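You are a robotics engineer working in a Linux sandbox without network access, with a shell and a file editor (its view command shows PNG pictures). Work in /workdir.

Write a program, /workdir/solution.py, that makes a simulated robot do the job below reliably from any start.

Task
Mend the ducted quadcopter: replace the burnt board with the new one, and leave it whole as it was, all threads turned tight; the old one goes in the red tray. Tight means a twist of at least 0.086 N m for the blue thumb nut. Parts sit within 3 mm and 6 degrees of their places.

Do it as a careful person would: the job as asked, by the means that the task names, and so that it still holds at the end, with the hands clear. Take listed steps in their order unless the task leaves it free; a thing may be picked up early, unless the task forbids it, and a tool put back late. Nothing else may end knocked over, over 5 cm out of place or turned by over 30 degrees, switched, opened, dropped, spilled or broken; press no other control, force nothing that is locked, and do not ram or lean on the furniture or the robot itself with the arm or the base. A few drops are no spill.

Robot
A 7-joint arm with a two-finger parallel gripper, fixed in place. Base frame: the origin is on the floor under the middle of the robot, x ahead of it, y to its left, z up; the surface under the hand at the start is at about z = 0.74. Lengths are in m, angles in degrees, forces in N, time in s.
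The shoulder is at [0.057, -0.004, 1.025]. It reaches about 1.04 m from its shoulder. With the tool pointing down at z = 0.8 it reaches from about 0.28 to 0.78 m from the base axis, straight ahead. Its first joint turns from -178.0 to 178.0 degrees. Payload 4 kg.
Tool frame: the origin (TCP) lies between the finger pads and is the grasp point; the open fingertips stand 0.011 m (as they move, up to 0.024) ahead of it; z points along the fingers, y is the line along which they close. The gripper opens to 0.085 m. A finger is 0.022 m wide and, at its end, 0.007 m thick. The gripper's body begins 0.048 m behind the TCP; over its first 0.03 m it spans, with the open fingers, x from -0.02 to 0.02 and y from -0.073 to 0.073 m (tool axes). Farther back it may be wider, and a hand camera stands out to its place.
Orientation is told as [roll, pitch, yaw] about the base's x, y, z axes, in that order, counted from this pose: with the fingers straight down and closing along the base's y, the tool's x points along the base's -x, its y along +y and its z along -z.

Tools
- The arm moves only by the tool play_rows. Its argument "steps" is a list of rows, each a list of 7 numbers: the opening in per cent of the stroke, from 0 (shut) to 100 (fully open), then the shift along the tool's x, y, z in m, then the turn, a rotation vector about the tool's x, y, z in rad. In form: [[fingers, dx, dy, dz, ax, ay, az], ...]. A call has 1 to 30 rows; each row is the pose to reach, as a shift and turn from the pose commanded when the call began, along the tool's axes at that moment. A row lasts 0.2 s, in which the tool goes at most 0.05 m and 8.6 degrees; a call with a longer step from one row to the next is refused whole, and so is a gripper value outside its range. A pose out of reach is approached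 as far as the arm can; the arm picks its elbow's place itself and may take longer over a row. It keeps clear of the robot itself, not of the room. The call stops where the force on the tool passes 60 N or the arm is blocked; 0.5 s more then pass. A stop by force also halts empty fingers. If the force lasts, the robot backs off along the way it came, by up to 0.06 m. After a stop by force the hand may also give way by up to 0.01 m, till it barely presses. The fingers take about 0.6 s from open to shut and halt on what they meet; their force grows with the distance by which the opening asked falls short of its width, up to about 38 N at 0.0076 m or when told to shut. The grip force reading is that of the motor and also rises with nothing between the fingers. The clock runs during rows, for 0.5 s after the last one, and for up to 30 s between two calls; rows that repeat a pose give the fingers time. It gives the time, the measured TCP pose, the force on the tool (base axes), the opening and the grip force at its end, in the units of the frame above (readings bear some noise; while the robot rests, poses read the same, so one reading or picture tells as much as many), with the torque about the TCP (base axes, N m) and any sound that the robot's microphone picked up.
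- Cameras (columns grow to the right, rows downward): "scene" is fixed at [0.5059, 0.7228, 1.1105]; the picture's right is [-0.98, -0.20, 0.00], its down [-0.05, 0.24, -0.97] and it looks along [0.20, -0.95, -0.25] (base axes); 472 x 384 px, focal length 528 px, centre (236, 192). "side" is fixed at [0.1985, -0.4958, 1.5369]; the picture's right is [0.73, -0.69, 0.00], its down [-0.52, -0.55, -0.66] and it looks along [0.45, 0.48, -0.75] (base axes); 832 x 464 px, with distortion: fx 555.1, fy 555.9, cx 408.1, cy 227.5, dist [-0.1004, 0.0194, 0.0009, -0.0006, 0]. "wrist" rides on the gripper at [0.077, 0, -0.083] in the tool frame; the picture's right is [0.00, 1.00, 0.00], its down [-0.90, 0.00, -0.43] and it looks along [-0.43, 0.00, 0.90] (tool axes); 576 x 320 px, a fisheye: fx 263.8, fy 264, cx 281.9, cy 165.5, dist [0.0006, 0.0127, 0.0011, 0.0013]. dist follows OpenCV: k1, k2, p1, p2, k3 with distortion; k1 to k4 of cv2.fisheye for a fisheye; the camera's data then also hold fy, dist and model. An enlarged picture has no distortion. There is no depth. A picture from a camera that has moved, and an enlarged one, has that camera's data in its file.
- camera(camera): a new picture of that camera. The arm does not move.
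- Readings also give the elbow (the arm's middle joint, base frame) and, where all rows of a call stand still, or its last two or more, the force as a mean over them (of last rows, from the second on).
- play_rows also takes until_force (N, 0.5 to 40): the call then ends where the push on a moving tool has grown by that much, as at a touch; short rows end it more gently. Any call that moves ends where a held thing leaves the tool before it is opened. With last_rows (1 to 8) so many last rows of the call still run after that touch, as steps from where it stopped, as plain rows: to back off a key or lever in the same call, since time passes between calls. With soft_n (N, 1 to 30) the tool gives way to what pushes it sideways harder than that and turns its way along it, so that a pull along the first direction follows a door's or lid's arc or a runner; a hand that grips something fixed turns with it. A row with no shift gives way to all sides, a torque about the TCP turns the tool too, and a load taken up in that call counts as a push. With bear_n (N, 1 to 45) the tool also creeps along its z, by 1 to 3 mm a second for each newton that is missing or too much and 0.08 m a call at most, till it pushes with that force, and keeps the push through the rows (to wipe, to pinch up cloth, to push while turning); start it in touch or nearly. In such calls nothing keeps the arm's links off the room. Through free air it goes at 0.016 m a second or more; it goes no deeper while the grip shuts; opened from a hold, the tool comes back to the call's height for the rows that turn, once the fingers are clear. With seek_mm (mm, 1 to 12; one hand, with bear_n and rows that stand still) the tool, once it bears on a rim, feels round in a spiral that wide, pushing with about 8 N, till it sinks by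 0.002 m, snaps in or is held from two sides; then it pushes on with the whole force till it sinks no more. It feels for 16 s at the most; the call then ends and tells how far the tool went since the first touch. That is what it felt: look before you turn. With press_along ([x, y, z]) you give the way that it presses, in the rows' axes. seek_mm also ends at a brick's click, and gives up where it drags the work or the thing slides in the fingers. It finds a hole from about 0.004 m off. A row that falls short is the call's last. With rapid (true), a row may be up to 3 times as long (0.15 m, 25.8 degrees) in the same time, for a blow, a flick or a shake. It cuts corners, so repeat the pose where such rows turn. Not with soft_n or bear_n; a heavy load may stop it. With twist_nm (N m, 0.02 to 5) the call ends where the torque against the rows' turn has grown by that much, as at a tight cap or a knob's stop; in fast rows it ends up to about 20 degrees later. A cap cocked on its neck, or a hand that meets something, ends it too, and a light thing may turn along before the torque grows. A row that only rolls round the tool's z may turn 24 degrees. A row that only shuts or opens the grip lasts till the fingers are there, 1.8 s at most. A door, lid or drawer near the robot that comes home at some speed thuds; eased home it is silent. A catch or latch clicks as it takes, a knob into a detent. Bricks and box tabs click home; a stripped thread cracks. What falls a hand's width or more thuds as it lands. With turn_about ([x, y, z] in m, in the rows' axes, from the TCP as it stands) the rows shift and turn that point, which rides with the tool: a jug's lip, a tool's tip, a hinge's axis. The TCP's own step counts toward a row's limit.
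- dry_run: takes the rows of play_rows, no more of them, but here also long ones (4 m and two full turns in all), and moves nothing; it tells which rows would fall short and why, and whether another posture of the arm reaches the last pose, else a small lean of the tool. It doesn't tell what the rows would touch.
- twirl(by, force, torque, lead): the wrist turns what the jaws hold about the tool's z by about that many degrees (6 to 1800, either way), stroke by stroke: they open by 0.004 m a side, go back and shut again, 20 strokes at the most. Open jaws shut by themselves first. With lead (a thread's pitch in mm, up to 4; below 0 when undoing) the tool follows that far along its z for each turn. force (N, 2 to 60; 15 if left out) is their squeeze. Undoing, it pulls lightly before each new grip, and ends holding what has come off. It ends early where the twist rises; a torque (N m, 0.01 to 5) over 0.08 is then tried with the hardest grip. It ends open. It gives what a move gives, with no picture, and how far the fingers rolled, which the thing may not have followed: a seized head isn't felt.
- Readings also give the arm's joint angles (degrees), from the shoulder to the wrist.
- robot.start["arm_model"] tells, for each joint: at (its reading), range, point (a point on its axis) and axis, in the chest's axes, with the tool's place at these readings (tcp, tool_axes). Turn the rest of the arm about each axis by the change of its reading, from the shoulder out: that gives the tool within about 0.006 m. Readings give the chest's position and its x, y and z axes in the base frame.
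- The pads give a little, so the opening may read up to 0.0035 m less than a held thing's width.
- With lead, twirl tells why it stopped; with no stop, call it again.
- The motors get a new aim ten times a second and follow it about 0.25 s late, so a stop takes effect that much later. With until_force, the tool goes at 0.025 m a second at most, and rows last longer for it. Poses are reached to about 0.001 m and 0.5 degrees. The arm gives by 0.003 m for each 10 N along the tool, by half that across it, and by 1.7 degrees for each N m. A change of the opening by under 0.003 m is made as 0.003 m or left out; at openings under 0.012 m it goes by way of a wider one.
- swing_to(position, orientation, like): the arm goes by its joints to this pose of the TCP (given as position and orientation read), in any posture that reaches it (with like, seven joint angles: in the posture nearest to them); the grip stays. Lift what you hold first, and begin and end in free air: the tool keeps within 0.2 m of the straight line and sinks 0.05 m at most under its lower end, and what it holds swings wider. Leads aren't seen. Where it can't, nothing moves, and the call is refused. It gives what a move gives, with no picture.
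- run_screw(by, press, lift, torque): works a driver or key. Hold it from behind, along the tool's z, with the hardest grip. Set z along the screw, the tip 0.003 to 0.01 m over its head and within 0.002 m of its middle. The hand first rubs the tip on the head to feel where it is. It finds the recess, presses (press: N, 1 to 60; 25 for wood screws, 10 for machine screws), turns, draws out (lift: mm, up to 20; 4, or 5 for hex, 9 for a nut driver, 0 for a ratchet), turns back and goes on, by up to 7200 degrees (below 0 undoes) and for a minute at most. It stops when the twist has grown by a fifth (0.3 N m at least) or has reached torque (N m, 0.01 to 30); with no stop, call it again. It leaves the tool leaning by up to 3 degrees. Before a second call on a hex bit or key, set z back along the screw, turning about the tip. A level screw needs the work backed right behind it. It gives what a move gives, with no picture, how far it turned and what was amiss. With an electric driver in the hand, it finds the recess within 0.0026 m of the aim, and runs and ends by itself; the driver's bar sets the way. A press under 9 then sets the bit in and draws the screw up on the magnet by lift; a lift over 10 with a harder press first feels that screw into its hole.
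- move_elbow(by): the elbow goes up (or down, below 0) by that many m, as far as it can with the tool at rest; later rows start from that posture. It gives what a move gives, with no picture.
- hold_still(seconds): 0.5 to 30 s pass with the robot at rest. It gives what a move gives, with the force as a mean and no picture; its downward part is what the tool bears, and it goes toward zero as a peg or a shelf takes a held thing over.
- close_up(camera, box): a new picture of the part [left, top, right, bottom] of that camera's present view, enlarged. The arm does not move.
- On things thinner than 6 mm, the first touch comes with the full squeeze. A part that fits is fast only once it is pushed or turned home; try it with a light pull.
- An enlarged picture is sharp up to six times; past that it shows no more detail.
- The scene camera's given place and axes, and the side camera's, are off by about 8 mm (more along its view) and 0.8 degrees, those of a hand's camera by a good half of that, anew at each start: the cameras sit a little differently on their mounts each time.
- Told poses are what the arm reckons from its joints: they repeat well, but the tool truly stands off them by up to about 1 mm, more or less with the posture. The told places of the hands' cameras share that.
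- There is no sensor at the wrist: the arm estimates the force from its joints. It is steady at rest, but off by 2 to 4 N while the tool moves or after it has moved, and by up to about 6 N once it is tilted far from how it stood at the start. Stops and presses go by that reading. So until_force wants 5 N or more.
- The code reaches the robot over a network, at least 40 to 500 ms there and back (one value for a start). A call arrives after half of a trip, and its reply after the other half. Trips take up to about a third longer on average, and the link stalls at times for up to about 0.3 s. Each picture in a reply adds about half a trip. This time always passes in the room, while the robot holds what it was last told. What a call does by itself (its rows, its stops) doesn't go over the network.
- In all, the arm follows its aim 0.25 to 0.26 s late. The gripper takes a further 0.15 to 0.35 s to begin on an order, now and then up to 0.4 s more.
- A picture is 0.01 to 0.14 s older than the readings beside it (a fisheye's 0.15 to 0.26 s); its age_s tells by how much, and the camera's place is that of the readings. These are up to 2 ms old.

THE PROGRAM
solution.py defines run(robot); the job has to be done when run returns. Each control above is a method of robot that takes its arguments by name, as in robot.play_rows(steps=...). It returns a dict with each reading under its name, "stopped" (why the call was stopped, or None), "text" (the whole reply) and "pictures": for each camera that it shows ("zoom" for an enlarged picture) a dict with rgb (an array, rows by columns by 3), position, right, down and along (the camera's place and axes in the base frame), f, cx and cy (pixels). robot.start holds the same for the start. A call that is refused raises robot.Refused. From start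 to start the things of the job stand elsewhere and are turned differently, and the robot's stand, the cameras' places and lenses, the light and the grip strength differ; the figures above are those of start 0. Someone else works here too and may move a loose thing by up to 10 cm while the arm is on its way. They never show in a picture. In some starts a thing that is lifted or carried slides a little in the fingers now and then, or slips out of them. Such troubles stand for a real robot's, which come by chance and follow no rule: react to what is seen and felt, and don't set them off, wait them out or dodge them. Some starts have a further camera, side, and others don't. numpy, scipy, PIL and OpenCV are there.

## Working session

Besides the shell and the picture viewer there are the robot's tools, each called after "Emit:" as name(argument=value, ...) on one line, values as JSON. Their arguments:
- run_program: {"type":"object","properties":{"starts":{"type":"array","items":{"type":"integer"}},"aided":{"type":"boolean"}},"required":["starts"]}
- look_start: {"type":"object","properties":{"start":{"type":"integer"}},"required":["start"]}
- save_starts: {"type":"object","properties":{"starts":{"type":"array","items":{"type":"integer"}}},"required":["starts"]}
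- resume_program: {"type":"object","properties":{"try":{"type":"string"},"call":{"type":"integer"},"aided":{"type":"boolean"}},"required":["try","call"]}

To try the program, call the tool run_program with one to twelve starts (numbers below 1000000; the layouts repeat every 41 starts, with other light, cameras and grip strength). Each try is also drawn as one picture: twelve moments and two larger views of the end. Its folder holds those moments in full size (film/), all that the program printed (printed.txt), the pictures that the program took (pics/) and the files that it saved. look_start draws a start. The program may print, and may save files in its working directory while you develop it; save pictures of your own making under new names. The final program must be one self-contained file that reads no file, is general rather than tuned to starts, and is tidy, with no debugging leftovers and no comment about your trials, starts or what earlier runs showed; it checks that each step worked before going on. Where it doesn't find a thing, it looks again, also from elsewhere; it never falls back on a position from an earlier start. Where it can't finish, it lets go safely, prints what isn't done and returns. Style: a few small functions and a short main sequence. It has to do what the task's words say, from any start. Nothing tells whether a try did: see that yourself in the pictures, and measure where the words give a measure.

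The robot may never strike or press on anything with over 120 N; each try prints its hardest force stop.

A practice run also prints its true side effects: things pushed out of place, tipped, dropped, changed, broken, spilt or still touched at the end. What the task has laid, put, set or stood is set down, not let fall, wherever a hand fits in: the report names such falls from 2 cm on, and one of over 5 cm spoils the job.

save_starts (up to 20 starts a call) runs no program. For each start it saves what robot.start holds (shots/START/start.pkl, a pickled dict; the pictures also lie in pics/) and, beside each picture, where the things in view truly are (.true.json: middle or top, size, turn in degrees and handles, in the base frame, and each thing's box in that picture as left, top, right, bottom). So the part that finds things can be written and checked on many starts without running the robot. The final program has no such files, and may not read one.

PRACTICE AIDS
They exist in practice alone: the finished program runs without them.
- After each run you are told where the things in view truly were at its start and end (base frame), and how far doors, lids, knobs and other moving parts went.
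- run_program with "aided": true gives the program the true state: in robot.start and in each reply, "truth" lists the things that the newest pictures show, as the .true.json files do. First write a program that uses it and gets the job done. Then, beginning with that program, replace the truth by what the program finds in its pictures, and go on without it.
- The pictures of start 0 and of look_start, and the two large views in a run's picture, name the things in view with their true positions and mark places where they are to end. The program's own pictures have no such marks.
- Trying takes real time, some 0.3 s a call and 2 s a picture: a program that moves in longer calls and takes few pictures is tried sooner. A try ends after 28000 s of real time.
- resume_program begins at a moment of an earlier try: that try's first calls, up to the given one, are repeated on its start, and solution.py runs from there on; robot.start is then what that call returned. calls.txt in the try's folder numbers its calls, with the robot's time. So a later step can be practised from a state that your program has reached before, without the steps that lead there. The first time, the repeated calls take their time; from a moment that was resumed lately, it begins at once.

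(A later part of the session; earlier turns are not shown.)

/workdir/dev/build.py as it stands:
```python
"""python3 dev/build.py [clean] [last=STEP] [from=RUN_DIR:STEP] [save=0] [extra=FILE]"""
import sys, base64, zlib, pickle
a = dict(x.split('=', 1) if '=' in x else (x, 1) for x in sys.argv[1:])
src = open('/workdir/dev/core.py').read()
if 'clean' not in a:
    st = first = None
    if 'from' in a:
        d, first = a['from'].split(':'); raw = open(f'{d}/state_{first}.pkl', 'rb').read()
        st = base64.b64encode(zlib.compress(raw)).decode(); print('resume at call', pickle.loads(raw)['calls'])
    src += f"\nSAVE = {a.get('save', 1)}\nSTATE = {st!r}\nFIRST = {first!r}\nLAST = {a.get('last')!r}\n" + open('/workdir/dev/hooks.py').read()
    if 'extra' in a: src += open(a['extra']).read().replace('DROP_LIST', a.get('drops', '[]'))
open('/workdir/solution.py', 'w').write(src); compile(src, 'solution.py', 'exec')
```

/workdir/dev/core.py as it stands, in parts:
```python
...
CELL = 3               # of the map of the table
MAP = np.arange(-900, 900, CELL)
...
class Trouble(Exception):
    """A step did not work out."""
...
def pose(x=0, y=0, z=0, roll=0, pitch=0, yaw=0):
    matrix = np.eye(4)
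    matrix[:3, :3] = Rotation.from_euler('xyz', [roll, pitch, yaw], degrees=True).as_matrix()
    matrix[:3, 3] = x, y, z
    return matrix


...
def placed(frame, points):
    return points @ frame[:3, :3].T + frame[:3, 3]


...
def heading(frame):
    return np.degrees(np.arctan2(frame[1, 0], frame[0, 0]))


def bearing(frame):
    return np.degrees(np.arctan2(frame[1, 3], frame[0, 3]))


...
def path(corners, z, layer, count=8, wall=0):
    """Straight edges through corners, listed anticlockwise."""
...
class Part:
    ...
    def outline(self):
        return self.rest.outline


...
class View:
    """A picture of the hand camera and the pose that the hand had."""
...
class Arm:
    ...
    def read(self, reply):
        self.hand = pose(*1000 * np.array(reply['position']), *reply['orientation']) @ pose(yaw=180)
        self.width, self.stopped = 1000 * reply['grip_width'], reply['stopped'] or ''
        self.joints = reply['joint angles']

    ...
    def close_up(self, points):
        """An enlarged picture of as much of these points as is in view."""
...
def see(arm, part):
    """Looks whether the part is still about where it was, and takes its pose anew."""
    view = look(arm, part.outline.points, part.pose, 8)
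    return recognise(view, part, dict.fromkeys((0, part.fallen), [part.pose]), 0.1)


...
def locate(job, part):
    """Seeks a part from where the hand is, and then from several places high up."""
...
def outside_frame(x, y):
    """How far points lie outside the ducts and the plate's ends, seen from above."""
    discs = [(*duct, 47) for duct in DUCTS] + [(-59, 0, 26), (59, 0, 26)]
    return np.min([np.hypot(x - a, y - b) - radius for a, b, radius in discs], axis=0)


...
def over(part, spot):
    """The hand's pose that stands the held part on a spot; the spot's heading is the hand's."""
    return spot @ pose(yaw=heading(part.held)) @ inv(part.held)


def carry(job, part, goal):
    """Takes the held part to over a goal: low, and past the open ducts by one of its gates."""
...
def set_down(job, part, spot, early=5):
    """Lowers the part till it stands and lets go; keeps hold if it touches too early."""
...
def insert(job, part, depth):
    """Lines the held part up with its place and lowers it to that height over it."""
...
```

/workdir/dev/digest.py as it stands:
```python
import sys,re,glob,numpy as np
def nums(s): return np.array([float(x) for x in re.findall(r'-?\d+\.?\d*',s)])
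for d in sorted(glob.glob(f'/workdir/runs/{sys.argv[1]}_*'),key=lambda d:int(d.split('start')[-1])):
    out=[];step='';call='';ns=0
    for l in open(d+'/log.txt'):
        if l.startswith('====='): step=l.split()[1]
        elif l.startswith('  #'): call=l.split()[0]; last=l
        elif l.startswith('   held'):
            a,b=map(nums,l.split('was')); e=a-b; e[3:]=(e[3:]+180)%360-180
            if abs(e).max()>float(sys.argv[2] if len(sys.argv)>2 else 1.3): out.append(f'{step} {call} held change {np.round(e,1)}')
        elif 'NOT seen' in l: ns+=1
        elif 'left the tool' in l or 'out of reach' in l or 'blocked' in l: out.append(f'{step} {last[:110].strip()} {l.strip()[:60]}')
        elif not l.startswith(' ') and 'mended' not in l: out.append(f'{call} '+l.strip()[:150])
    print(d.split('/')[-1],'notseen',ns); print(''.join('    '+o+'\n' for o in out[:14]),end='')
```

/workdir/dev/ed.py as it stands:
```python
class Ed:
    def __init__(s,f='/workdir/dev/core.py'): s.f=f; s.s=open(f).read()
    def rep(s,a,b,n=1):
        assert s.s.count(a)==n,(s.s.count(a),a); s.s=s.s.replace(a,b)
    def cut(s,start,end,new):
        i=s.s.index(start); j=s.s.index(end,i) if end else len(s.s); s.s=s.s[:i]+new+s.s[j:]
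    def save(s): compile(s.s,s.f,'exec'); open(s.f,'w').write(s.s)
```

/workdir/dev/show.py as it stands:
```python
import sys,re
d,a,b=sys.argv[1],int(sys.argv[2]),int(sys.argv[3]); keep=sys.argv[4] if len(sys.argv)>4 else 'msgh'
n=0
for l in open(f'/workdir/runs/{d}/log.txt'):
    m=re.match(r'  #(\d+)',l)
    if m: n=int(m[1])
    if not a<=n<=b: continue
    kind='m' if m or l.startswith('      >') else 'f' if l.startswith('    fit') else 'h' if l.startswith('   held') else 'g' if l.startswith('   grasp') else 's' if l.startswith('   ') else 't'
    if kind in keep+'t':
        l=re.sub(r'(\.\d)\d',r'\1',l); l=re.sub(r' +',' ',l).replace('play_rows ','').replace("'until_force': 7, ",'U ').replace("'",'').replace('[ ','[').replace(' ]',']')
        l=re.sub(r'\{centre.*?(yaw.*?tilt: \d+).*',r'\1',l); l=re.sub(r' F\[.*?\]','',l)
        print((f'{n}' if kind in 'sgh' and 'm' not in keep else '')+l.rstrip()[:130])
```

```bash
cd /workdir; python3 dev/show.py 032_start61 268 296 msgh | cut -c1-150 | head -50; python3 dev/digest.py 032 3 | grep -v "DROP\|nowhere" | cut -c1-170 | head -60
```

```text
 #268 t576 {n: 8, g: 26} -> [-105.1 48.2 67.9 0. 0.5 27.8] w25.5 g0 j[-61, 43, 10, 79, -8, 59, 10]
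 #269 t577 {n: 4, g: 26} -> [-105.4 48.1 68.1 -0.1 0.3 27.8] w25.5 g0 j[-61, 43, 10, 80, -8, 58, 10]
 nut NOT seen rest2 yaw: 118.0, tilt: 90
 #271 t581 {U n: 13, g: 26} -> [-106.2 46.7 21.0 -0.1 0.3 27.8] w25.5 g0 j[-61, 47, 9, 82, -8, 52, 10]
 > stopped in row 12: the force on the tool changed by as much as was asked; the commanded pose now lies on the rows line, as far 
 nut NOT seen rest2 yaw: 118.0, tilt: 90
 #273 t582 {U n: 7, g: 26} -> [-105.8 47.1 21.0 0. -0.1 27.8] w25.5 g0 j[-61, 46, 9, 83, -8, 51, 10]
 > stopped in row 3: the force on the tool changed by as much as was asked; the commanded pose now lies on the rows line, as far a
 #274 t584 {U n: 22, g: 26} -> [-105.8 47.0 21.0 0.1 -0.1 27.8] w25.5 g0 j[-61, 46, 9, 83, -8, 51, 10]
 > stopped in row 3: the force on the tool changed by as much as was asked; the commanded pose now lies on the rows line, as far a
 grasp nut [-0. 17.1 26.4 -0. -45. -90.] clear -6.3 reach 502.1 twist -2
 #275 t585 {n: 2, g: 26} -> [-105.8 47.8 68.5 0.1 -0.2 27.8] w25.5 g0 j[-61, 43, 10, 80, -8, 57, 10]
 #276 t591 {n: 6, g: 26} -> [-198.1 -1.7 68.0 -0.2 -44.5 27.5] w25.5 g0 j[-118, 73, -87, 145, 128, 77, -99]
 #277 t592 {n: 4, g: 26} -> [-198.1 -1.7 68.0 -0.2 -44.5 27.5] w25.5 g0 j[-118, 73, -87, 145, 128, 77, -99]
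 nut seen rest2 [281.9 -503.9 739.8 0. 0. 26.9] yaw: 118.0, tilt: 90
 #279 t598 {U n: 20, g: 26} -> [-140.0 29.5 -0.1 0.4 -45.4 26.7] w25.5 g0 j[-115, 84, -76, 134, 142, 75, -95]
 nut seen rest2 [282.5 -504.0 739.8 0. 0. 28.0] yaw: 118.0, tilt: 90
 #281 t599 {U n: 4, g: 26} -> [-127.9 34.9 -12.0 -0.3 -45.2 28.3] w25.5 g0 j[-115, 85, -75, 132, 144, 72, -93]
 #282 t601 {U n: 7, g: 26} -> [-122.4 38.5 -19.6 0. -44.5 28.1] w25.5 g0 j[-114, 86, -74, 130, 143, 71, -92]
 #283 t603 {n: 4, g: 0} -> [-121.8 35.6 -19.8 -0.5 -44.6 28.3] w13.9 g40 j[-115, 86, -74, 130, 144, 71, -92]
 #284 t606 {U n: 7, g: 0} -> [-132.0 38.8 -18.2 -0.2 -44.8 28.6] w13.9 g40 j[-114, 86, -74, 132, 144, 72, -93]
 #285 t609 {n: 15, g: 0} -> [-132.5 38.6 38.6 -0.1 -44.7 28.6] w13.9 g39 j[-115, 78, -81, 132, 134, 70, -92]
 held [-4.5 2.7 -33.3 44.6 -0.3 89.8] was [-4.5 2.7 -33.3 44.6 -0.3 89.8] NOT seen
 #286 t611 {n: 1, g: 0} -> [-131.3 39.4 32.0 -0.2 -44.7 28.5] w13.9 g40 j[-115, 78, -80, 132, 135, 70, -92]
 #287 t612 {n: 4, g: 0} -> [-194.7 -2.7 32.2 -0.3 -44.5 29.1] w13.9 g40 j[-119, 85, -86, 145, 135, 84, -92]
 > out of reach, approached as far as the arm can: row 4 (row 4: joint 4 at its end (1 is at the shoulder); short by 0.0 m and 0.0
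tighten_nut: the arm fell short of its goal
 #288 t613 {n: 2, g: 0} -> [-195.3 -3.2 34.2 -0.3 -44.5 29.1] w13.9 g40 j[-119, 85, -86, 145, 135, 84, -92]
 > out of reach, approached as far as the arm can: row 1 (row 1: joint 4 at its end (1 is at the shoulder); short by 0.03 m and 0.
 #289 t614 {n: 4, g: 0} -> [-197.0 -4.2 46.7 -0.5 -44. 29.8] w13.9 g40 j[-120, 80, -87, 145, 132, 79, -94]
 > out of reach, approached as far as the arm can: row 1 (row 1: joint 4 at its end (1 is at the shoulder); short by 0.03 m and 0.
 #290 t617 {n: 7, g: 0} -> [-208.9 -12.1 252.5 0.2 -15. 29.0] w13.9 g40 j[-123, 48, -105, 100, 57, 84, -46]
 #291 t623 swing_to {} -> [-208.2 -10.5 252.5 -0.1 -15.1 29.4] w13.9 g40 j[-80, 8, -13, 101, 0, 56, 7]
 #292 t625 {n: 7, g: 0} -> [-208.5 -10.0 43.4 -0.1 -15.1 29.4] w13.9 g40 j[-73, 27, -5, 122, 1, 16, 7]
 #293 t627 {n: 8, g: 0} -> [-149.0 2.5 32.5 -0.5 -44.5 -18.4] w13.9 g39 j[-11, 51, 51, 125, -42, -5, -25]
 #294 t630 {U n: 9, g: 0} -> [-149.3 3.4 -8.3 -0.7 -44.4 -18.8] w13.9 g39 j[-15, 56, 44, 125, -42, -10, -28]
 held [-4.5 2.7 -33.3 44.6 -0.3 89.8] was [-4.5 2.7 -33.3 44.6 -0.3 89.8] NOT seen
 #295 t633 {U n: 12, g: 0} -> [-148.8 2.6 -19.5 -0.5 -44.6 -19.0] w13.9 g40 j[-16, 57, 42, 124, -42, -12, -29]
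 > stopped in row 11: the force on the tool changed by as much as was asked; the commanded pose now lies on the rows line, as far 
 #296 t635 {n: 4, g: 26} -> [-148.6 2.6 -19.5 -0.5 -44.6 -19.0] w26.1 g0 j[-16, 57, 42, 124, -42, -12, -29]
032_start44 notseen 6
032_start45 notseen 33
    remove_nut #98 held change [-0.2  0.2 -5.2  1.6  4.4 -0.1]
    remove_nut #125 held change [ 0.6  0.8 -4.7  1.2  4.   1.2]
032_start47 notseen 143
    fit_canopy #332 held change [-5.9  0.2  3.6 -0.4  3.7 -0.1]
    #337 fit_canopy: the canopy does not go into its place
    #377 fit_canopy: the canopy does not go into its place
    fit_canopy #382 held change [-11.8   1.4   4.7   6.8   7.3  -1.3]
    #411 fit_canopy: the arm fell short of its goal
    #413 fit_canopy: the arm fell short of its goal
    fit_canopy #416 held change [-4.1 -0.   2.8  0.   1.6 -0.3]
    #446 fit_canopy: the canopy does not go into its place
032_start53 notseen 28
032_start57 notseen 7
032_start61 notseen 55
    tighten_nut #287 t612 play_rows {'n': 4, 'g': 0} -> [-194.74   -2.74   32.23   -0.3   -44.5    29.19] F[-3.0, 0.2, 0.9] > out of reach, approached as far as the arm c
    #287 tighten_nut: the arm fell short of its goal
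    tighten_nut #288 t613 play_rows {'n': 2, 'g': 0} -> [-195.34   -3.24   34.23   -0.3   -44.5    29.19] F[-2.5, 2.0, 0.0] > out of reach, approached as far as the arm c
    tighten_nut #289 t614 play_rows {'n': 4, 'g': 0} -> [-197.04   -4.25   46.73   -0.5   -44.     29.89] F[-2.5, 0.8, 0.2] > out of reach, approached as far as the arm c
032_start68 notseen 0
032_start69 notseen 185
032_start70 notseen 365
032_start92 notseen 5
```

```bash
cd /workdir; cat > /tmp/e4.py <<'EOF'
import sys; sys.path.insert(0,'/workdir/dev')
from ed import Ed
e=Ed()
e.cut('def park(job','def tip_up','''def free_spot(job, part, margin, blocked):
    """A place on bare table near the part's gate, beside the lane that leads there."""
    x, y = np.meshgrid(MAP, MAP, indexing='ij')
    along, aside, _ = placed(inv(job.drone), np.dstack([x, y, 0 * x])).transpose(2, 0, 1)
    taken = [(spot, part.radius + 30) for spot in blocked]
    taken += [(other.pose, other.radius + 15) for other in job.others(part)]
    room = np.min([CELL * cv2.distanceTransform(np.uint8(job.bare), cv2.DIST_L2, 5),
                   outside_frame(along, aside),
                   *(np.hypot(x - at[0, 3], y - at[1, 3]) - size for at, size in taken)], axis=0)
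    faults = part.radius + margin - room, 55 - abs(aside), abs(np.hypot(x, y) - 520) - 150
    best = np.argmin(np.hypot(along - part.gates[0][0], aside) + 20 * np.maximum(0, faults).sum(0))
    return pose(x.flat[best], y.flat[best], job.table)


def park(job, part, margin=25, across=False):
    """Stands the held part on the table, if need be across the arm, and looks how it lies."""
    roll = -heading(part.held) % 180 - 90 if across else -heading(part.held) / 2
    blocked = []
    for early in (5, 5, 60):
        spot = free_spot(job, part, margin, blocked)
        spot = spot @ pose(yaw=bearing(spot) + roll)
        carry(job, part, over(part, spot))
        if set_down(job, part, spot, early):
            return see(job.arm, part) or locate(job, part)
        blocked.append(spot)
    raise Trouble(f'there is no room for the {part.name}')


''')
e.rep('''    for other in (job.tray, job.nut, job.canopy, job.new):
        if other is not part:
            local, size = placed(inv(other.pose), points), abs(other.outline.points).max(0)
            gaps.append((abs(local) - size).max(1))
''','''    for other in job.others(part):
        local, size = placed(inv(other.pose), points), abs(other.outline.points).max(0)
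        gaps.append((abs(local) - size).max(1))
''')
e.rep('''    def aloft(self, hand):''','''    def others(self, part):
        """The things that may stand in that part's way."""
        return [other for other in (self.tray, self.nut, self.canopy, self.new) if other is not part]

    def aloft(self, hand):''')
e.rep('''    def call(self, name, **arguments):
        try:
            self.read(getattr(self.robot, name)(**arguments))
        except self.robot.Refused as refusal:
            raise Trouble(refusal) from refusal
''','''    def ask(self, name, **arguments):
        try:
            return getattr(self.robot, name)(**arguments)
        except self.robot.Refused as refusal:
            raise Trouble(refusal) from refusal

    def call(self, name, **arguments):
        self.read(self.ask(name, **arguments))
''')
e.rep("View(self.robot.camera(camera='wrist')['pictures']['wrist']","View(self.ask('camera', camera='wrist')['pictures']['wrist']")
e.rep("reply = self.robot.close_up(camera='wrist',","reply = self.ask('close_up', camera='wrist',")
e.save()
EOF
python3 /tmp/e4.py; awk 'length>100{print FILENAME": "FNR": "length}' dev/core.py; python3 -m pyflakes dev/core.py 2>&1 | head; python3 dev/build.py && echo built
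```

```text
dev/core.py: 113: 102
dev/core.py: 129: 103
dev/core.py: 177: 102
dev/core.py: 361: 101
dev/core.py: 506: 101
python3.13: No module named pyflakes
built
```

Emit:
run_program(starts=[99,100,101,103,104,105,106,107,108,109,110,111], aided=true)

```text
start 99: the program ran to its end; ended at 676 s after 170 calls; force stops 0; side effects: none; picture: runs/033_start99/film.png
truly, at the start (base frame, m): new board middle [0.678, 0.065, 0.744], turned 44.0 degrees; orange canopy middle [0.663, -0.065, 0.802], turned -90.0 degrees; blue thumb nut middle [0.722, -0.065, 0.797], turned -90.0 degrees; red tray top [0.62, -0.315, 0.743], turned -90.0 degrees; red tray middle [0.62, -0.315, 0.752], turned -90.0 degrees
truly, at the end (base frame, m): new board middle [0.66, -0.065, 0.791], turned -90.0 degrees; orange canopy middle [0.663, -0.065, 0.802], turned -89.0 degrees; blue thumb nut middle [0.722, -0.065, 0.797], turned -94.0 degrees; burnt board middle [0.62, -0.315, 0.748], turned -90.0 degrees; red tray top [0.62, -0.315, 0.743], turned -90.0 degrees; antistatic pad middle [0.61, 0.155, 0.744], turned -90.0 degrees; red tray middle [0.62, -0.315, 0.752], turned -90.0 degrees; leaflet middle [0.894, -0.065, 0.873], turned -77.0 degrees
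[#170] The quadcopter is mended.

start 100: the program ran to its end; ended at 738 s after 187 calls; force stops 0; side effects: none; picture: runs/033_start100/film.png
truly, at the start (base frame, m): new board middle [0.717, 0.107, 0.751], turned -128.0 degrees; orange canopy middle [0.663, -0.065, 0.802], turned -90.0 degrees; blue thumb nut middle [0.722, -0.065, 0.797], turned -90.0 degrees; red tray top [0.62, -0.315, 0.743], turned -90.0 degrees; red tray middle [0.62, -0.315, 0.752], turned -90.0 degrees
truly, at the end (base frame, m): new board middle [0.661, -0.065, 0.791], turned -90.0 degrees; orange canopy middle [0.663, -0.064, 0.802], turned -90.0 degrees; blue thumb nut middle [0.722, -0.065, 0.797], turned -109.0 degrees; burnt board middle [0.62, -0.314, 0.748], turned -90.0 degrees; red tray top [0.62, -0.315, 0.743], turned -90.0 degrees; antistatic pad middle [0.675, 0.125, 0.744], turned -89.0 degrees; red tray middle [0.62, -0.315, 0.752], turned -90.0 degrees
[#187] The quadcopter is mended.

start 101: the program ran to its end; ended at 684 s after 173 calls; force stops 0; side effects: none; picture: runs/033_start101/film.png
truly, at the start (base frame, m): new board middle [0.459, 0.153, 0.75], turned -37.0 degrees; orange canopy middle [0.613, 0.035, 0.802], turned -90.0 degrees; blue thumb nut middle [0.672, 0.035, 0.797], turned -90.0 degrees; red tray top [0.57, -0.215, 0.743], turned -90.0 degrees; red tray middle [0.57, -0.215, 0.752], turned -90.0 degrees; leaflet middle [0.856, -0.028, 0.873], turned -103.0 degrees
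truly, at the end (base frame, m): new board middle [0.611, 0.035, 0.791], turned -90.0 degrees; orange canopy middle [0.614, 0.035, 0.802], turned -90.0 degrees; blue thumb nut middle [0.672, 0.035, 0.797], turned 87.0 degrees; burnt board middle [0.569, -0.214, 0.748], turned -90.0 degrees; red tray top [0.57, -0.215, 0.743], turned -90.0 degrees; antistatic pad middle [0.505, 0.17, 0.744], turned -52.0 degrees; red tray middle [0.57, -0.215, 0.752], turned -90.0 degrees; leaflet middle [0.856, -0.028, 0.873], turned -103.0 degrees
[#173] The quadcopter is mended.

start 103: the program ran to its end; ended at 650 s after 179 calls; force stops 0; side effects: none; picture: runs/033_start103/film.png
truly, at the start (base frame, m): new board middle [0.657, 0.148, 0.744], turned 35.0 degrees; orange canopy middle [0.663, -0.015, 0.802], turned -90.0 degrees; blue thumb nut middle [0.722, -0.015, 0.797], turned -90.0 degrees; red tray top [0.62, -0.265, 0.743], turned -90.0 degrees; antistatic pad middle [0.61, 0.205, 0.744], turned -90.0 degrees; leaflet middle [0.915, 0.01, 0.873], turned -80.0 degrees
truly, at the end (base frame, m): new board middle [0.66, -0.015, 0.791], turned -90.0 degrees; orange canopy middle [0.663, -0.014, 0.802], turned -90.0 degrees; blue thumb nut middle [0.722, -0.015, 0.797], turned -91.0 degrees; burnt board middle [0.619, -0.264, 0.748], turned -90.0 degrees; red tray top [0.62, -0.265, 0.743], turned -90.0 degrees; antistatic pad middle [0.61, 0.205, 0.744], turned -90.0 degrees; red tray middle [0.62, -0.265, 0.752], turned -90.0 degrees
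[#179] The quadcopter is mended.

start 104: the program ran to its end; ended at 651 s after 173 calls; force stops 0; side effects: none; picture: runs/033_start104/film.png
truly, at the start (base frame, m): new board middle [0.746, 0.142, 0.744], turned -115.0 degrees; orange canopy middle [0.663, -0.015, 0.802], turned -90.0 degrees; blue thumb nut middle [0.722, -0.015, 0.797], turned -90.0 degrees; red tray top [0.62, -0.265, 0.743], turned -90.0 degrees; antistatic pad middle [0.61, 0.205, 0.744], turned -90.0 degrees
truly, at the end (base frame, m): new board middle [0.66, -0.015, 0.791], turned -90.0 degrees; orange canopy middle [0.663, -0.015, 0.802], turned -90.0 degrees; blue thumb nut middle [0.722, -0.015, 0.797], turned -84.0 degrees; burnt board middle [0.621, -0.264, 0.748], turned -90.0 degrees; red tray top [0.62, -0.265, 0.743], turned -90.0 degrees; antistatic pad middle [0.61, 0.205, 0.744], turned -90.0 degrees; red tray middle [0.62, -0.265, 0.752], turned -90.0 degrees
[#173] The quadcopter is mended.

start 105: the program ran to its end; ended at 723 s after 183 calls; force stops 0; side effects: none; picture: runs/033_start105/film.png
truly, at the start (base frame, m): new board middle [0.717, 0.115, 0.744], turned 82.0 degrees; orange canopy middle [0.713, -0.015, 0.802], turned -90.0 degrees; blue thumb nut middle [0.772, -0.015, 0.797], turned -90.0 degrees; red tray top [0.67, -0.265, 0.743], turned -90.0 degrees; antistatic pad middle [0.66, 0.205, 0.744], turned -90.0 degrees
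truly, at the end (base frame, m): new board middle [0.711, -0.016, 0.791], turned -90.0 degrees; orange canopy middle [0.712, -0.016, 0.802], turned -90.0 degrees; blue thumb nut middle [0.772, -0.015, 0.797], turned -105.0 degrees; burnt board middle [0.669, -0.265, 0.748], turned -91.0 degrees; red tray top [0.67, -0.265, 0.743], turned -90.0 degrees; antistatic pad middle [0.66, 0.205, 0.744], turned -90.0 degrees; red tray middle [0.67, -0.265, 0.752], turned -90.0 degrees
[#183] The quadcopter is mended.

start 106: the program ran to its end; ended at 633 s after 172 calls; force stops 0; side effects: none; picture: runs/033_start106/film.png
truly, at the start (base frame, m): new board middle [0.751, 0.124, 0.744], turned -32.0 degrees; orange canopy middle [0.713, -0.015, 0.802], turned -90.0 degrees; blue thumb nut middle [0.772, -0.015, 0.797], turned -90.0 degrees; red tray top [0.67, -0.265, 0.743], turned -90.0 degrees; antistatic pad middle [0.66, 0.205, 0.744], turned -90.0 degrees
truly, at the end (base frame, m): new board middle [0.71, -0.015, 0.791], turned -90.0 degrees; orange canopy middle [0.713, -0.014, 0.802], turned -90.0 degrees; blue thumb nut middle [0.772, -0.015, 0.797], turned -91.0 degrees; burnt board middle [0.669, -0.266, 0.748], turned -90.0 degrees; red tray top [0.67, -0.265, 0.743], turned -90.0 degrees; antistatic pad middle [0.66, 0.205, 0.744], turned -90.0 degrees; red tray middle [0.67, -0.265, 0.752], turned -90.0 degrees
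[#172] The quadcopter is mended.

start 107: the program ran to its end; ended at 693 s after 209 calls; force stops 0; side effects: none; picture: runs/033_start107/film.png
truly, at the start (base frame, m): new board middle [0.609, 0.292, 0.744], turned -84.0 degrees; orange canopy middle [0.663, -0.015, 0.802], turned -90.0 degrees; blue thumb nut middle [0.722, -0.015, 0.797], turned -90.0 degrees; red tray top [0.62, -0.265, 0.743], turned -90.0 degrees; antistatic pad middle [0.61, 0.205, 0.744], turned -90.0 degrees
truly, at the end (base frame, m): new board middle [0.66, -0.015, 0.791], turned -90.0 degrees; orange canopy middle [0.663, -0.015, 0.802], turned -90.0 degrees; blue thumb nut middle [0.722, -0.015, 0.797], turned -103.0 degrees; burnt board middle [0.619, -0.265, 0.748], turned -89.0 degrees; red tray top [0.62, -0.265, 0.743], turned -90.0 degrees; antistatic pad middle [0.61, 0.205, 0.744], turned -90.0 degrees; red tray middle [0.62, -0.265, 0.752], turned -90.0 degrees; leaflet middle [0.868, -0.108, 0.873], turned -85.0 degrees
[#137] fit_canopy: the canopy does not go into its place
[#209] The quadcopter is mended.

start 108: the program ran to its end; ended at 685 s after 181 calls; force stops 0; side effects: none; picture: runs/033_start108/film.png
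truly, at the start (base frame, m): new board middle [0.758, 0.206, 0.744], turned -85.0 degrees; orange canopy middle [0.713, 0.035, 0.802], turned -90.0 degrees; blue thumb nut middle [0.772, 0.035, 0.797], turned -90.0 degrees; red tray top [0.67, -0.215, 0.743], turned -90.0 degrees; antistatic pad middle [0.66, 0.255, 0.744], turned -90.0 degrees
truly, at the end (base frame, m): new board middle [0.71, 0.035, 0.791], turned -90.0 degrees; orange canopy middle [0.713, 0.036, 0.802], turned -90.0 degrees; blue thumb nut middle [0.772, 0.035, 0.797], turned -82.0 degrees; burnt board middle [0.669, -0.215, 0.748], turned -90.0 degrees; red tray top [0.67, -0.215, 0.743], turned -90.0 degrees; antistatic pad middle [0.66, 0.255, 0.744], turned -90.0 degrees; red tray middle [0.67, -0.215, 0.752], turned -90.0 degrees
[#181] The quadcopter is mended.

start 109: the program ran to its end; ended at 664 s after 173 calls; force stops 0; side effects: none; picture: runs/033_start109/film.png
truly, at the start (base frame, m): new board middle [0.796, 0.001, 0.744], turned -69.0 degrees; orange canopy middle [0.663, -0.065, 0.802], turned -90.0 degrees; blue thumb nut middle [0.722, -0.065, 0.797], turned -90.0 degrees; red tray top [0.62, -0.315, 0.743], turned -90.0 degrees; antistatic pad middle [0.61, 0.155, 0.744], turned -90.0 degrees
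truly, at the end (base frame, m): new board middle [0.66, -0.065, 0.791], turned -90.0 degrees; orange canopy middle [0.664, -0.064, 0.802], turned -90.0 degrees; blue thumb nut middle [0.722, -0.065, 0.797], turned -88.0 degrees; burnt board middle [0.62, -0.315, 0.748], turned -90.0 degrees; red tray top [0.62, -0.315, 0.743], turned -90.0 degrees; antistatic pad middle [0.61, 0.155, 0.744], turned -90.0 degrees; red tray middle [0.62, -0.315, 0.752], turned -90.0 degrees
truly, parts that move: quadcopter tail left motor turns from 0 (shut) to 360 (open) degrees: 0 at the start, 0 to 0 on the way, 0 at the end
[#173] The quadcopter is mended.

start 110: the program ran to its end; ended at 706 s after 214 calls; force stops 0; side effects: none; picture: runs/033_start110/film.png
truly, at the start (base frame, m): new board middle [0.646, 0.094, 0.744], turned 154.0 degrees; orange canopy middle [0.663, -0.015, 0.802], turned -90.0 degrees; blue thumb nut middle [0.722, -0.015, 0.797], turned -90.0 degrees; red tray top [0.62, -0.265, 0.743], turned -90.0 degrees; antistatic pad middle [0.61, 0.205, 0.744], turned -90.0 degrees; red tray middle [0.62, -0.265, 0.752], turned -90.0 degrees; leaflet middle [0.88, -0.086, 0.873], turned -85.0 degrees
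truly, at the end (base frame, m): orange canopy middle [0.663, -0.014, 0.802], turned -90.0 degrees; blue thumb nut middle [0.722, -0.015, 0.797], turned -109.0 degrees; burnt board middle [0.619, -0.264, 0.748], turned -89.0 degrees; red tray top [0.62, -0.265, 0.743], turned -90.0 degrees; antistatic pad middle [0.61, 0.205, 0.744], turned -90.0 degrees; red tray middle [0.62, -0.265, 0.752], turned -90.0 degrees; leaflet middle [0.88, -0.086, 0.873], turned -85.0 degrees
[#165] tighten_nut: the nut does not go into its place
[#214] The quadcopter is mended.

start 111: the program ran to its end; ended at 639 s after 175 calls; force stops 0; side effects: none; picture: runs/033_start111/film.png
truly, at the start (base frame, m): new board middle [0.45, -0.005, 0.744], turned -94.0 degrees; orange canopy middle [0.613, -0.015, 0.802], turned -90.0 degrees; blue thumb nut middle [0.672, -0.015, 0.797], turned -90.0 degrees; red tray top [0.57, -0.265, 0.743], turned -90.0 degrees; red tray middle [0.57, -0.265, 0.752], turned -90.0 degrees
truly, at the end (base frame, m): new board middle [0.611, -0.015, 0.791], turned -90.0 degrees; orange canopy middle [0.613, -0.015, 0.802], turned -90.0 degrees; blue thumb nut middle [0.672, -0.015, 0.797], turned -90.0 degrees; burnt board middle [0.569, -0.265, 0.748], turned -90.0 degrees; red tray top [0.57, -0.265, 0.743], turned -90.0 degrees; antistatic pad middle [0.56, 0.205, 0.744], turned -90.0 degrees; red tray middle [0.57, -0.265, 0.752], turned -90.0 degrees; leaflet middle [0.83, 0.088, 0.873], turned -83.0 degrees
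[#175] The quadcopter is mended.
```

```bash
cd /workdir; python3 dev/digest.py 033 | cut -c1-150; python3 dev/show.py 033_start107 120 138 msgh | cut -c1-130; python3 dev/show.py 033_start110 152 166 msgh | cut -c1-130
```

```text
033_start99 notseen 0
033_start100 notseen 0
033_start101 notseen 0
    remove_canopy #64 held change [ 0.2 -0.  -2.6 -0.4 -2.7  0.8]
    fit_new_board #104 held change [ 0.  -0.1 -3.8 -0.1  0.6  0.2]
033_start103 notseen 1
    remove_nut #38 held change [ 0.1  0.1  2.1 -0.3  0.   0. ]
033_start104 notseen 0
033_start105 notseen 1
033_start106 notseen 0
    remove_nut #36 held change [-0.5 -0.2  1.4 -0.   0.1  0. ]
    remove_canopy #55 held change [-0.3  0.2 -1.7  0.5  0.5 -0.2]
033_start107 notseen 0
    #137 fit_canopy: the canopy does not go into its place
033_start108 notseen 1
    remove_nut #38 held change [-0.4 -0.2  2.7 -0.6  0.7  0. ]
    fit_canopy #128 held change [ 0.  -0.4 -1.3  0.2 -0.1  0.8]
    fit_canopy #133 held change [ 0.7  0.   1.4  0.5 -3.1 -0.6]
033_start109 notseen 0
033_start110 notseen 0
    remove_nut #36 held change [ 0.2 -0.2  2.6  0.4 -1.   0. ]
    #164 tighten_nut: the nut does not go into its place
033_start111 notseen 0
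 #120 t394 {n: 1, g: 0} -> [-198.3 55.8 45.0 -0.3 -3.2 4.6] w50.7 g34 j[12, 28, 9, 116, -7, 33, 7]
 #121 t395 {n: 2, g: 0} -> [-180.5 -0.5 40.3 0.3 -0.1 -0.1] w50.7 g35 j[4, 32, 9, 110, -8, 39, 11]
 #122 t397 {n: 7, g: 0} -> [-0.0 -0.0 40.3 0. -0.3 -0.1] w50.7 g34 j[3, 51, 10, 69, -9, 60, 8]
 #123 t397 {n: 1, g: 0} -> [0.1 -0.1 44.2 0. -0.5 -0.1] w50.7 g34 j[3, 50, 10, 69, -9, 60, 8]
 held [0.3 0.3 -23.2 0.0 0.2 0.4] was [0.0 0.1 -24. -0. 0.2 0.2]
 #126 t399 {n: 4, g: 0} -> [-0.0 -0.0 37.1 -0.3 0.1 -0.6] w50.7 g35 j[4, 51, 10, 69, -8, 61, 7]
 #127 t403 {U n: 16, g: 0} -> [0.0 -0.6 26.0 -0.1 -0.9 -0.6] w50.4 g35 j[3, 51, 10, 71, -9, 58, 7]
 #128 t404 {n: 3, g: 0} -> [-1.0 0.2 38.3 0.1 0.4 -0.5] w50.4 g35 j[3, 51, 10, 69, -9, 61, 7]
 held [0.4 0.3 -23.0 0.1 0.2 0.4] was [0.3 0.3 -23.2 0.0 0.2 0.4]
 #131 t405 {n: 1, g: 0} -> [-1.1 -0.3 36.7 -0.1 -0.3 -0.0] w50.4 g35 j[3, 51, 10, 70, -8, 60, 8]
 #132 t409 {U n: 16, g: 0} -> [0.3 -0.2 26.8 -0.1 -0.4 -0.5] w50.4 g35 j[3, 52, 10, 70, -9, 59, 7]
 > stopped in row 15: the force on the tool changed by as much as was asked; the commanded pose now lies on the rows line, as far 
 #133 t410 {n: 2, g: 0} -> [-0.3 -0.2 42.1 -0.1 -0.3 -0.5] w50.4 g34 j[3, 50, 10, 69, -8, 60, 7]
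 held [0.3 0.3 -23.1 0.1 0.2 0.4] was [0.4 0.3 -23.0 0.1 0.2 0.4]
 #136 t411 {n: 3, g: 0} -> [-0.7 -0.0 36.9 -0.1 -0.3 -0.5] w50.4 g34 j[3, 51, 10, 70, -8, 60, 7]
 #137 t415 {U n: 16, g: 0} -> [-0.2 -0.3 26.7 -0.3 -0.5 -0.6] w50.4 g35 j[3, 52, 10, 70, -8, 58, 7]
 > stopped in row 16: the force on the tool changed by as much as was asked; the commanded pose now lies on the rows line, as far 
fit_canopy: the canopy does not go into its place
 #138 t416 {n: 1, g: 0} -> [-1.2 -0.9 39.8 -0.2 0. -0.6] w50.4 g35 j[3, 51, 10, 69, -8, 61, 7]
 #152 t436 {n: 4, g: 26} -> [-141.1 -55.9 67.7 0.1 -0.3 -7.7] w25.5 g0 j[-16, 34, -10, 99, 8, 47, -5]
 nut seen rest0 [518.9 -71.9 739.3 0. 0. -7.5] yaw: -121.0, tilt: 0
 #154 t439 {U n: 12, g: 26} -> [-140.6 -55.7 7.7 -0.2 0.1 -7.7] w25.5 g0 j[-15, 40, -9, 101, 9, 39, -7]
 nut seen rest0 [518.9 -71.8 739.5 0. 0. -7.5] yaw: -121.0, tilt: 0
 #156 t441 {U n: 4, g: 26} -> [-141.1 -55.5 -8.5 0.2 0.4 -8.2] w25.5 g0 j[-15, 42, -8, 102, 9, 37, -7]
 #157 t443 {U n: 6, g: 26} -> [-140.8 -56.3 -20.5 0.1 -0.3 -7.7] w25.5 g0 j[-15, 43, -8, 103, 10, 35, -7]
 #158 t445 {n: 4, g: 0} -> [-140.8 -56.4 -20.2 0.1 -0.3 -7.7] w16.5 g40 j[-15, 43, -8, 103, 10, 35, -7]
 #159 t448 {n: 11, g: 0} -> [-139.8 -56.7 23.2 0.1 -0.3 -7.7] w16.5 g40 j[-15, 38, -9, 101, 8, 41, -6]
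 held [-0.0 -0.1 -26.5 -0.1 0.2 -0.1] was [0.1 0.3 -26. -0.1 0.3 -0.1]
 #161 t448 {n: 1, g: 0} -> [-140.6 -56.9 31.6 0.1 -0.3 -7.7] w16.5 g40 j[-15, 38, -9, 101, 8, 42, -6]
 #162 t450 {n: 2, g: 0} -> [-129.6 1.2 31.8 -0.3 -0.2 -0.] w15.2 g34 j[-9, 38, -11, 100, 10, 43, -7]
 #163 t452 {n: 7, g: 0} -> [61.7 -0.2 50.7 0.4 -0.3 0.3] w15.2 g34 j[-5, 60, -10, 48, 8, 72, -2]
 #164 t452 {n: 1, g: 0} -> [61.8 0.6 45.4 0.4 -0.3 0.3] w15.2 g33 j[-5, 60, -10, 49, 8, 72, -2]
 held [-0.0 -0.1 -26.5 -0.1 0.2 -0.1] was [-0.0 -0.1 -26.5 -0.1 0.2 -0.1] NOT seen
tighten_nut: the nut does not go into its place
 #166 t454 {n: 1, g: 0} -> [61.8 0.3 51.4 0.4 -0.3 0.3] w15.2 g33 j[-5, 59, -10, 49, 8, 72, -2]
```

```bash
cd /workdir; grep -n "#127 \|#132 \|#137 " runs/033_start107/log.txt | cut -c1-200; python3 dev/show.py 033_start107 139 175 msgh | cut -c1-130 | tail -22; for s in 99 100 101 103 104 105 106 108 109 110 111; do awk '/===== fit_canopy/{f=1} /===== tighten/{f=0} f&&/held/{h=$0} f&&/until_force.: 7, .n.: 1[5-7], .g.: 0/{print substr(h,1,45), $0}' runs/033_start$s/log.txt | sed "s/play_rows.*->//; s/ j\[.*//; s/  */ /g" | cut -c1-150; done
```

```text
211:  #127 t403 play_rows {'until_force': 7, 'n': 16, 'g': 0} -> [ 0.07 -0.61 26.05 -0.1  -0.9  -0.6 ] F[-1.3, 0.1, 5.7] w50.4 g35 j[3, 51, 10, 71, -9, 58, 7]
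217:  #132 t409 play_rows {'until_force': 7, 'n': 16, 'g': 0} -> [ 0.32 -0.27 26.82 -0.1  -0.4  -0.55] F[-1.1, 0.8, 1.5] w50.4 g35 j[3, 52, 10, 70, -9, 59, 7]
224:  #137 t415 play_rows {'until_force': 7, 'n': 16, 'g': 0} -> [-0.24 -0.39 26.73 -0.3  -0.5  -0.66] F[-0.6, -0.1, 0.9] w50.4 g35 j[3, 52, 10, 70, -8, 58, 7]
 #154 t439 {U n: 5, g: 59} -> [-198.0 56.6 -11.3 0. 0.3 4.5] w58.5 g0 j[9, 37, 6, 114, -7, 29, 6]
 #155 t440 {U n: 6, g: 59} -> [-197.6 56.1 -23.4 -0.2 -0.2 4.5] w58.5 g0 j[9, 38, 5, 115, -7, 26, 6]
 #156 t442 {n: 4, g: 0} -> [-197.6 56.2 -23.1 -0.2 -0.2 4.5] w50.7 g34 j[9, 38, 5, 115, -7, 26, 6]
 #157 t445 {n: 14, g: 0} -> [-197.7 55.4 31.7 -0.2 -0.3 4.5] w50.7 g34 j[10, 31, 7, 113, -6, 35, 5]
 held [-0.8 0.2 -24.9 0.1 0.2 0.3] was [-0.2 0.0 -24.8 0.2 0.2 -0.0]
 #159 t446 {n: 1, g: 0} -> [-198. 56.3 42.4 -0.2 -0.3 4.5] w50.7 g35 j[10, 30, 7, 113, -5, 37, 5]
 #160 t448 {n: 3, g: 0} -> [-179.3 -1.7 41.6 0.2 -0.4 -0.4] w50.7 g34 j[2, 32, 8, 110, -7, 39, 9]
 #161 t450 {n: 7, g: 0} -> [1.4 0.2 40.5 -0.3 0. -0.4] w50.7 g34 j[3, 51, 8, 68, -7, 61, 6]
 #162 t450 {n: 1, g: 0} -> [0.4 -0.3 44.6 -0.3 -0.1 -0.4] w50.7 g35 j[2, 50, 8, 69, -7, 61, 6]
 held [-0.4 0.2 -24.2 0.1 0.1 0.1] was [-0.8 0.2 -24.9 0.1 0.2 0.3]
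 #165 t452 {n: 4, g: 0} -> [-0.0 0.6 38.5 0.2 -0.2 0.0] w50.7 g35 j[2, 51, 8, 69, -7, 60, 7]
 #166 t456 {U n: 17, g: 0} -> [0.5 -0.3 23.9 -0.2 -0.2 0.0] w50.7 g35 j[2, 52, 8, 70, -7, 58, 7]
 #167 t458 {n: 4, g: 59} -> [0.9 -0.3 22.9 -0.2 -0.2 0.0] w58.5 g0 j[2, 52, 8, 70, -7, 58, 7]
 #168 t459 {n: 4, g: 59} -> [0.5 -0.2 68.4 -0.2 -0.3 0.0] w58.5 g0 j[2, 49, 8, 67, -6, 64, 6]
 canopy seen rest0 [660.6 -14.4 786.5 0.0 -3.2 0.9] yaw: -90.0, tilt: 0
===== tighten_nut after call 170 cpu 9
 grasp nut [0. 0. 25.7 0. 0. 0.] clear 23.3 reach 247.2 twist 0
 #171 t461 {n: 6, g: 59} -> [-138.4 -56. 67.4 0. -0.4 -8.1] w58.5 g0 j[-2, 34, 11, 99, -8, 48, 9]
 #172 t463 {n: 4, g: 26} -> [-138.7 -55.8 67.3 0. 0.1 -8.1] w25.5 g0 j[-2, 34, 11, 99, -8, 48, 9]
 nut seen rest0 [522.1 -72.1 739.1 0. 0. -7.6] yaw: -104.0, tilt: 0
 #174 t466 {U n: 12, g: 26} -> [-138.3 -56.6 7.3 -0.1 -0.3 -8.1] w25.5 g0 j[-3, 40, 10, 102, -10, 39, 10]
 nut seen rest0 [522.2 -71.9 739.2 0. 0. -7.6] yaw: -104.0, tilt: 0
 held [ 0.11 0.12 -24.16 0.24 0.28 #127 t429 [-0.1 0.32 23.8 -0.2 -0.5 0.33] F[0.0, 1.1, 3.1] w50.4 g34
 held [ 0.54 -0.41 -24.96 -0.16 0.21 #144 t483 [-0.7 0.5 23.91 0.3 -0.2 0.14] F[0.0, -0.6, -0.2] w50.6 g43
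 held [ 0.05 -0.51 -24.87 -0.02 0.01 #130 t436 [ 0.14 0.17 24.07 0. 0. -0.43] F[0.8, -2.9, 1.4] w50.4 g30
 held [ 0.8 -0.07 -25.19 0.31 0.37 #136 t414 [-0.89 0.42 24.83 -0.5 -0.4 -0.14] F[0.4, -0.3, 3.3] w50.8 g36
 held [ -0.4 -0.24 -25.11 -0.17 -0.15 #129 t407 [ 0.38 -0.41 24.89 0.2 0.3 0.21] F[-0.1, 0.7, 5.2] w50.3 g38
 held [ -0.27 0.57 -25.5 -0.04 0.3 #140 t469 [ 0.29 -0.91 25.31 0.1 -0.2 0.02] F[0.1, 0.2, 3.9] w50.7 g39
 held [ 1.04 -0.58 -24.69 0.18 0.01 #128 t396 [-1.19 0.78 23.44 -0.1 0.1 -0.33] F[2.0, 2.5, 5.9] w50.4 g40
 held [ 0.44 0.17 -24.31 -0.03 -0.07 #129 t423 [ 0.55 0.15 23.92 -0.1 0. 0.02] F[1.9, -1.9, 1.9] w50.8 g31
 held [ 0.34 -0.61 -24.45 -0.31 0.14 #146 t429 [-0.15 0.3 23.76 0.2 -0.1 0.18] F[1.3, 0.2, 1.3] w50.8 g40
 held [ 0.13 -0.49 -24.45 -0.15 0.12 #132 t404 [-0.08 0.4 23.59 0.1 0. -0.34] F[0.9, 1.0, 3.6] w50.4 g42
```

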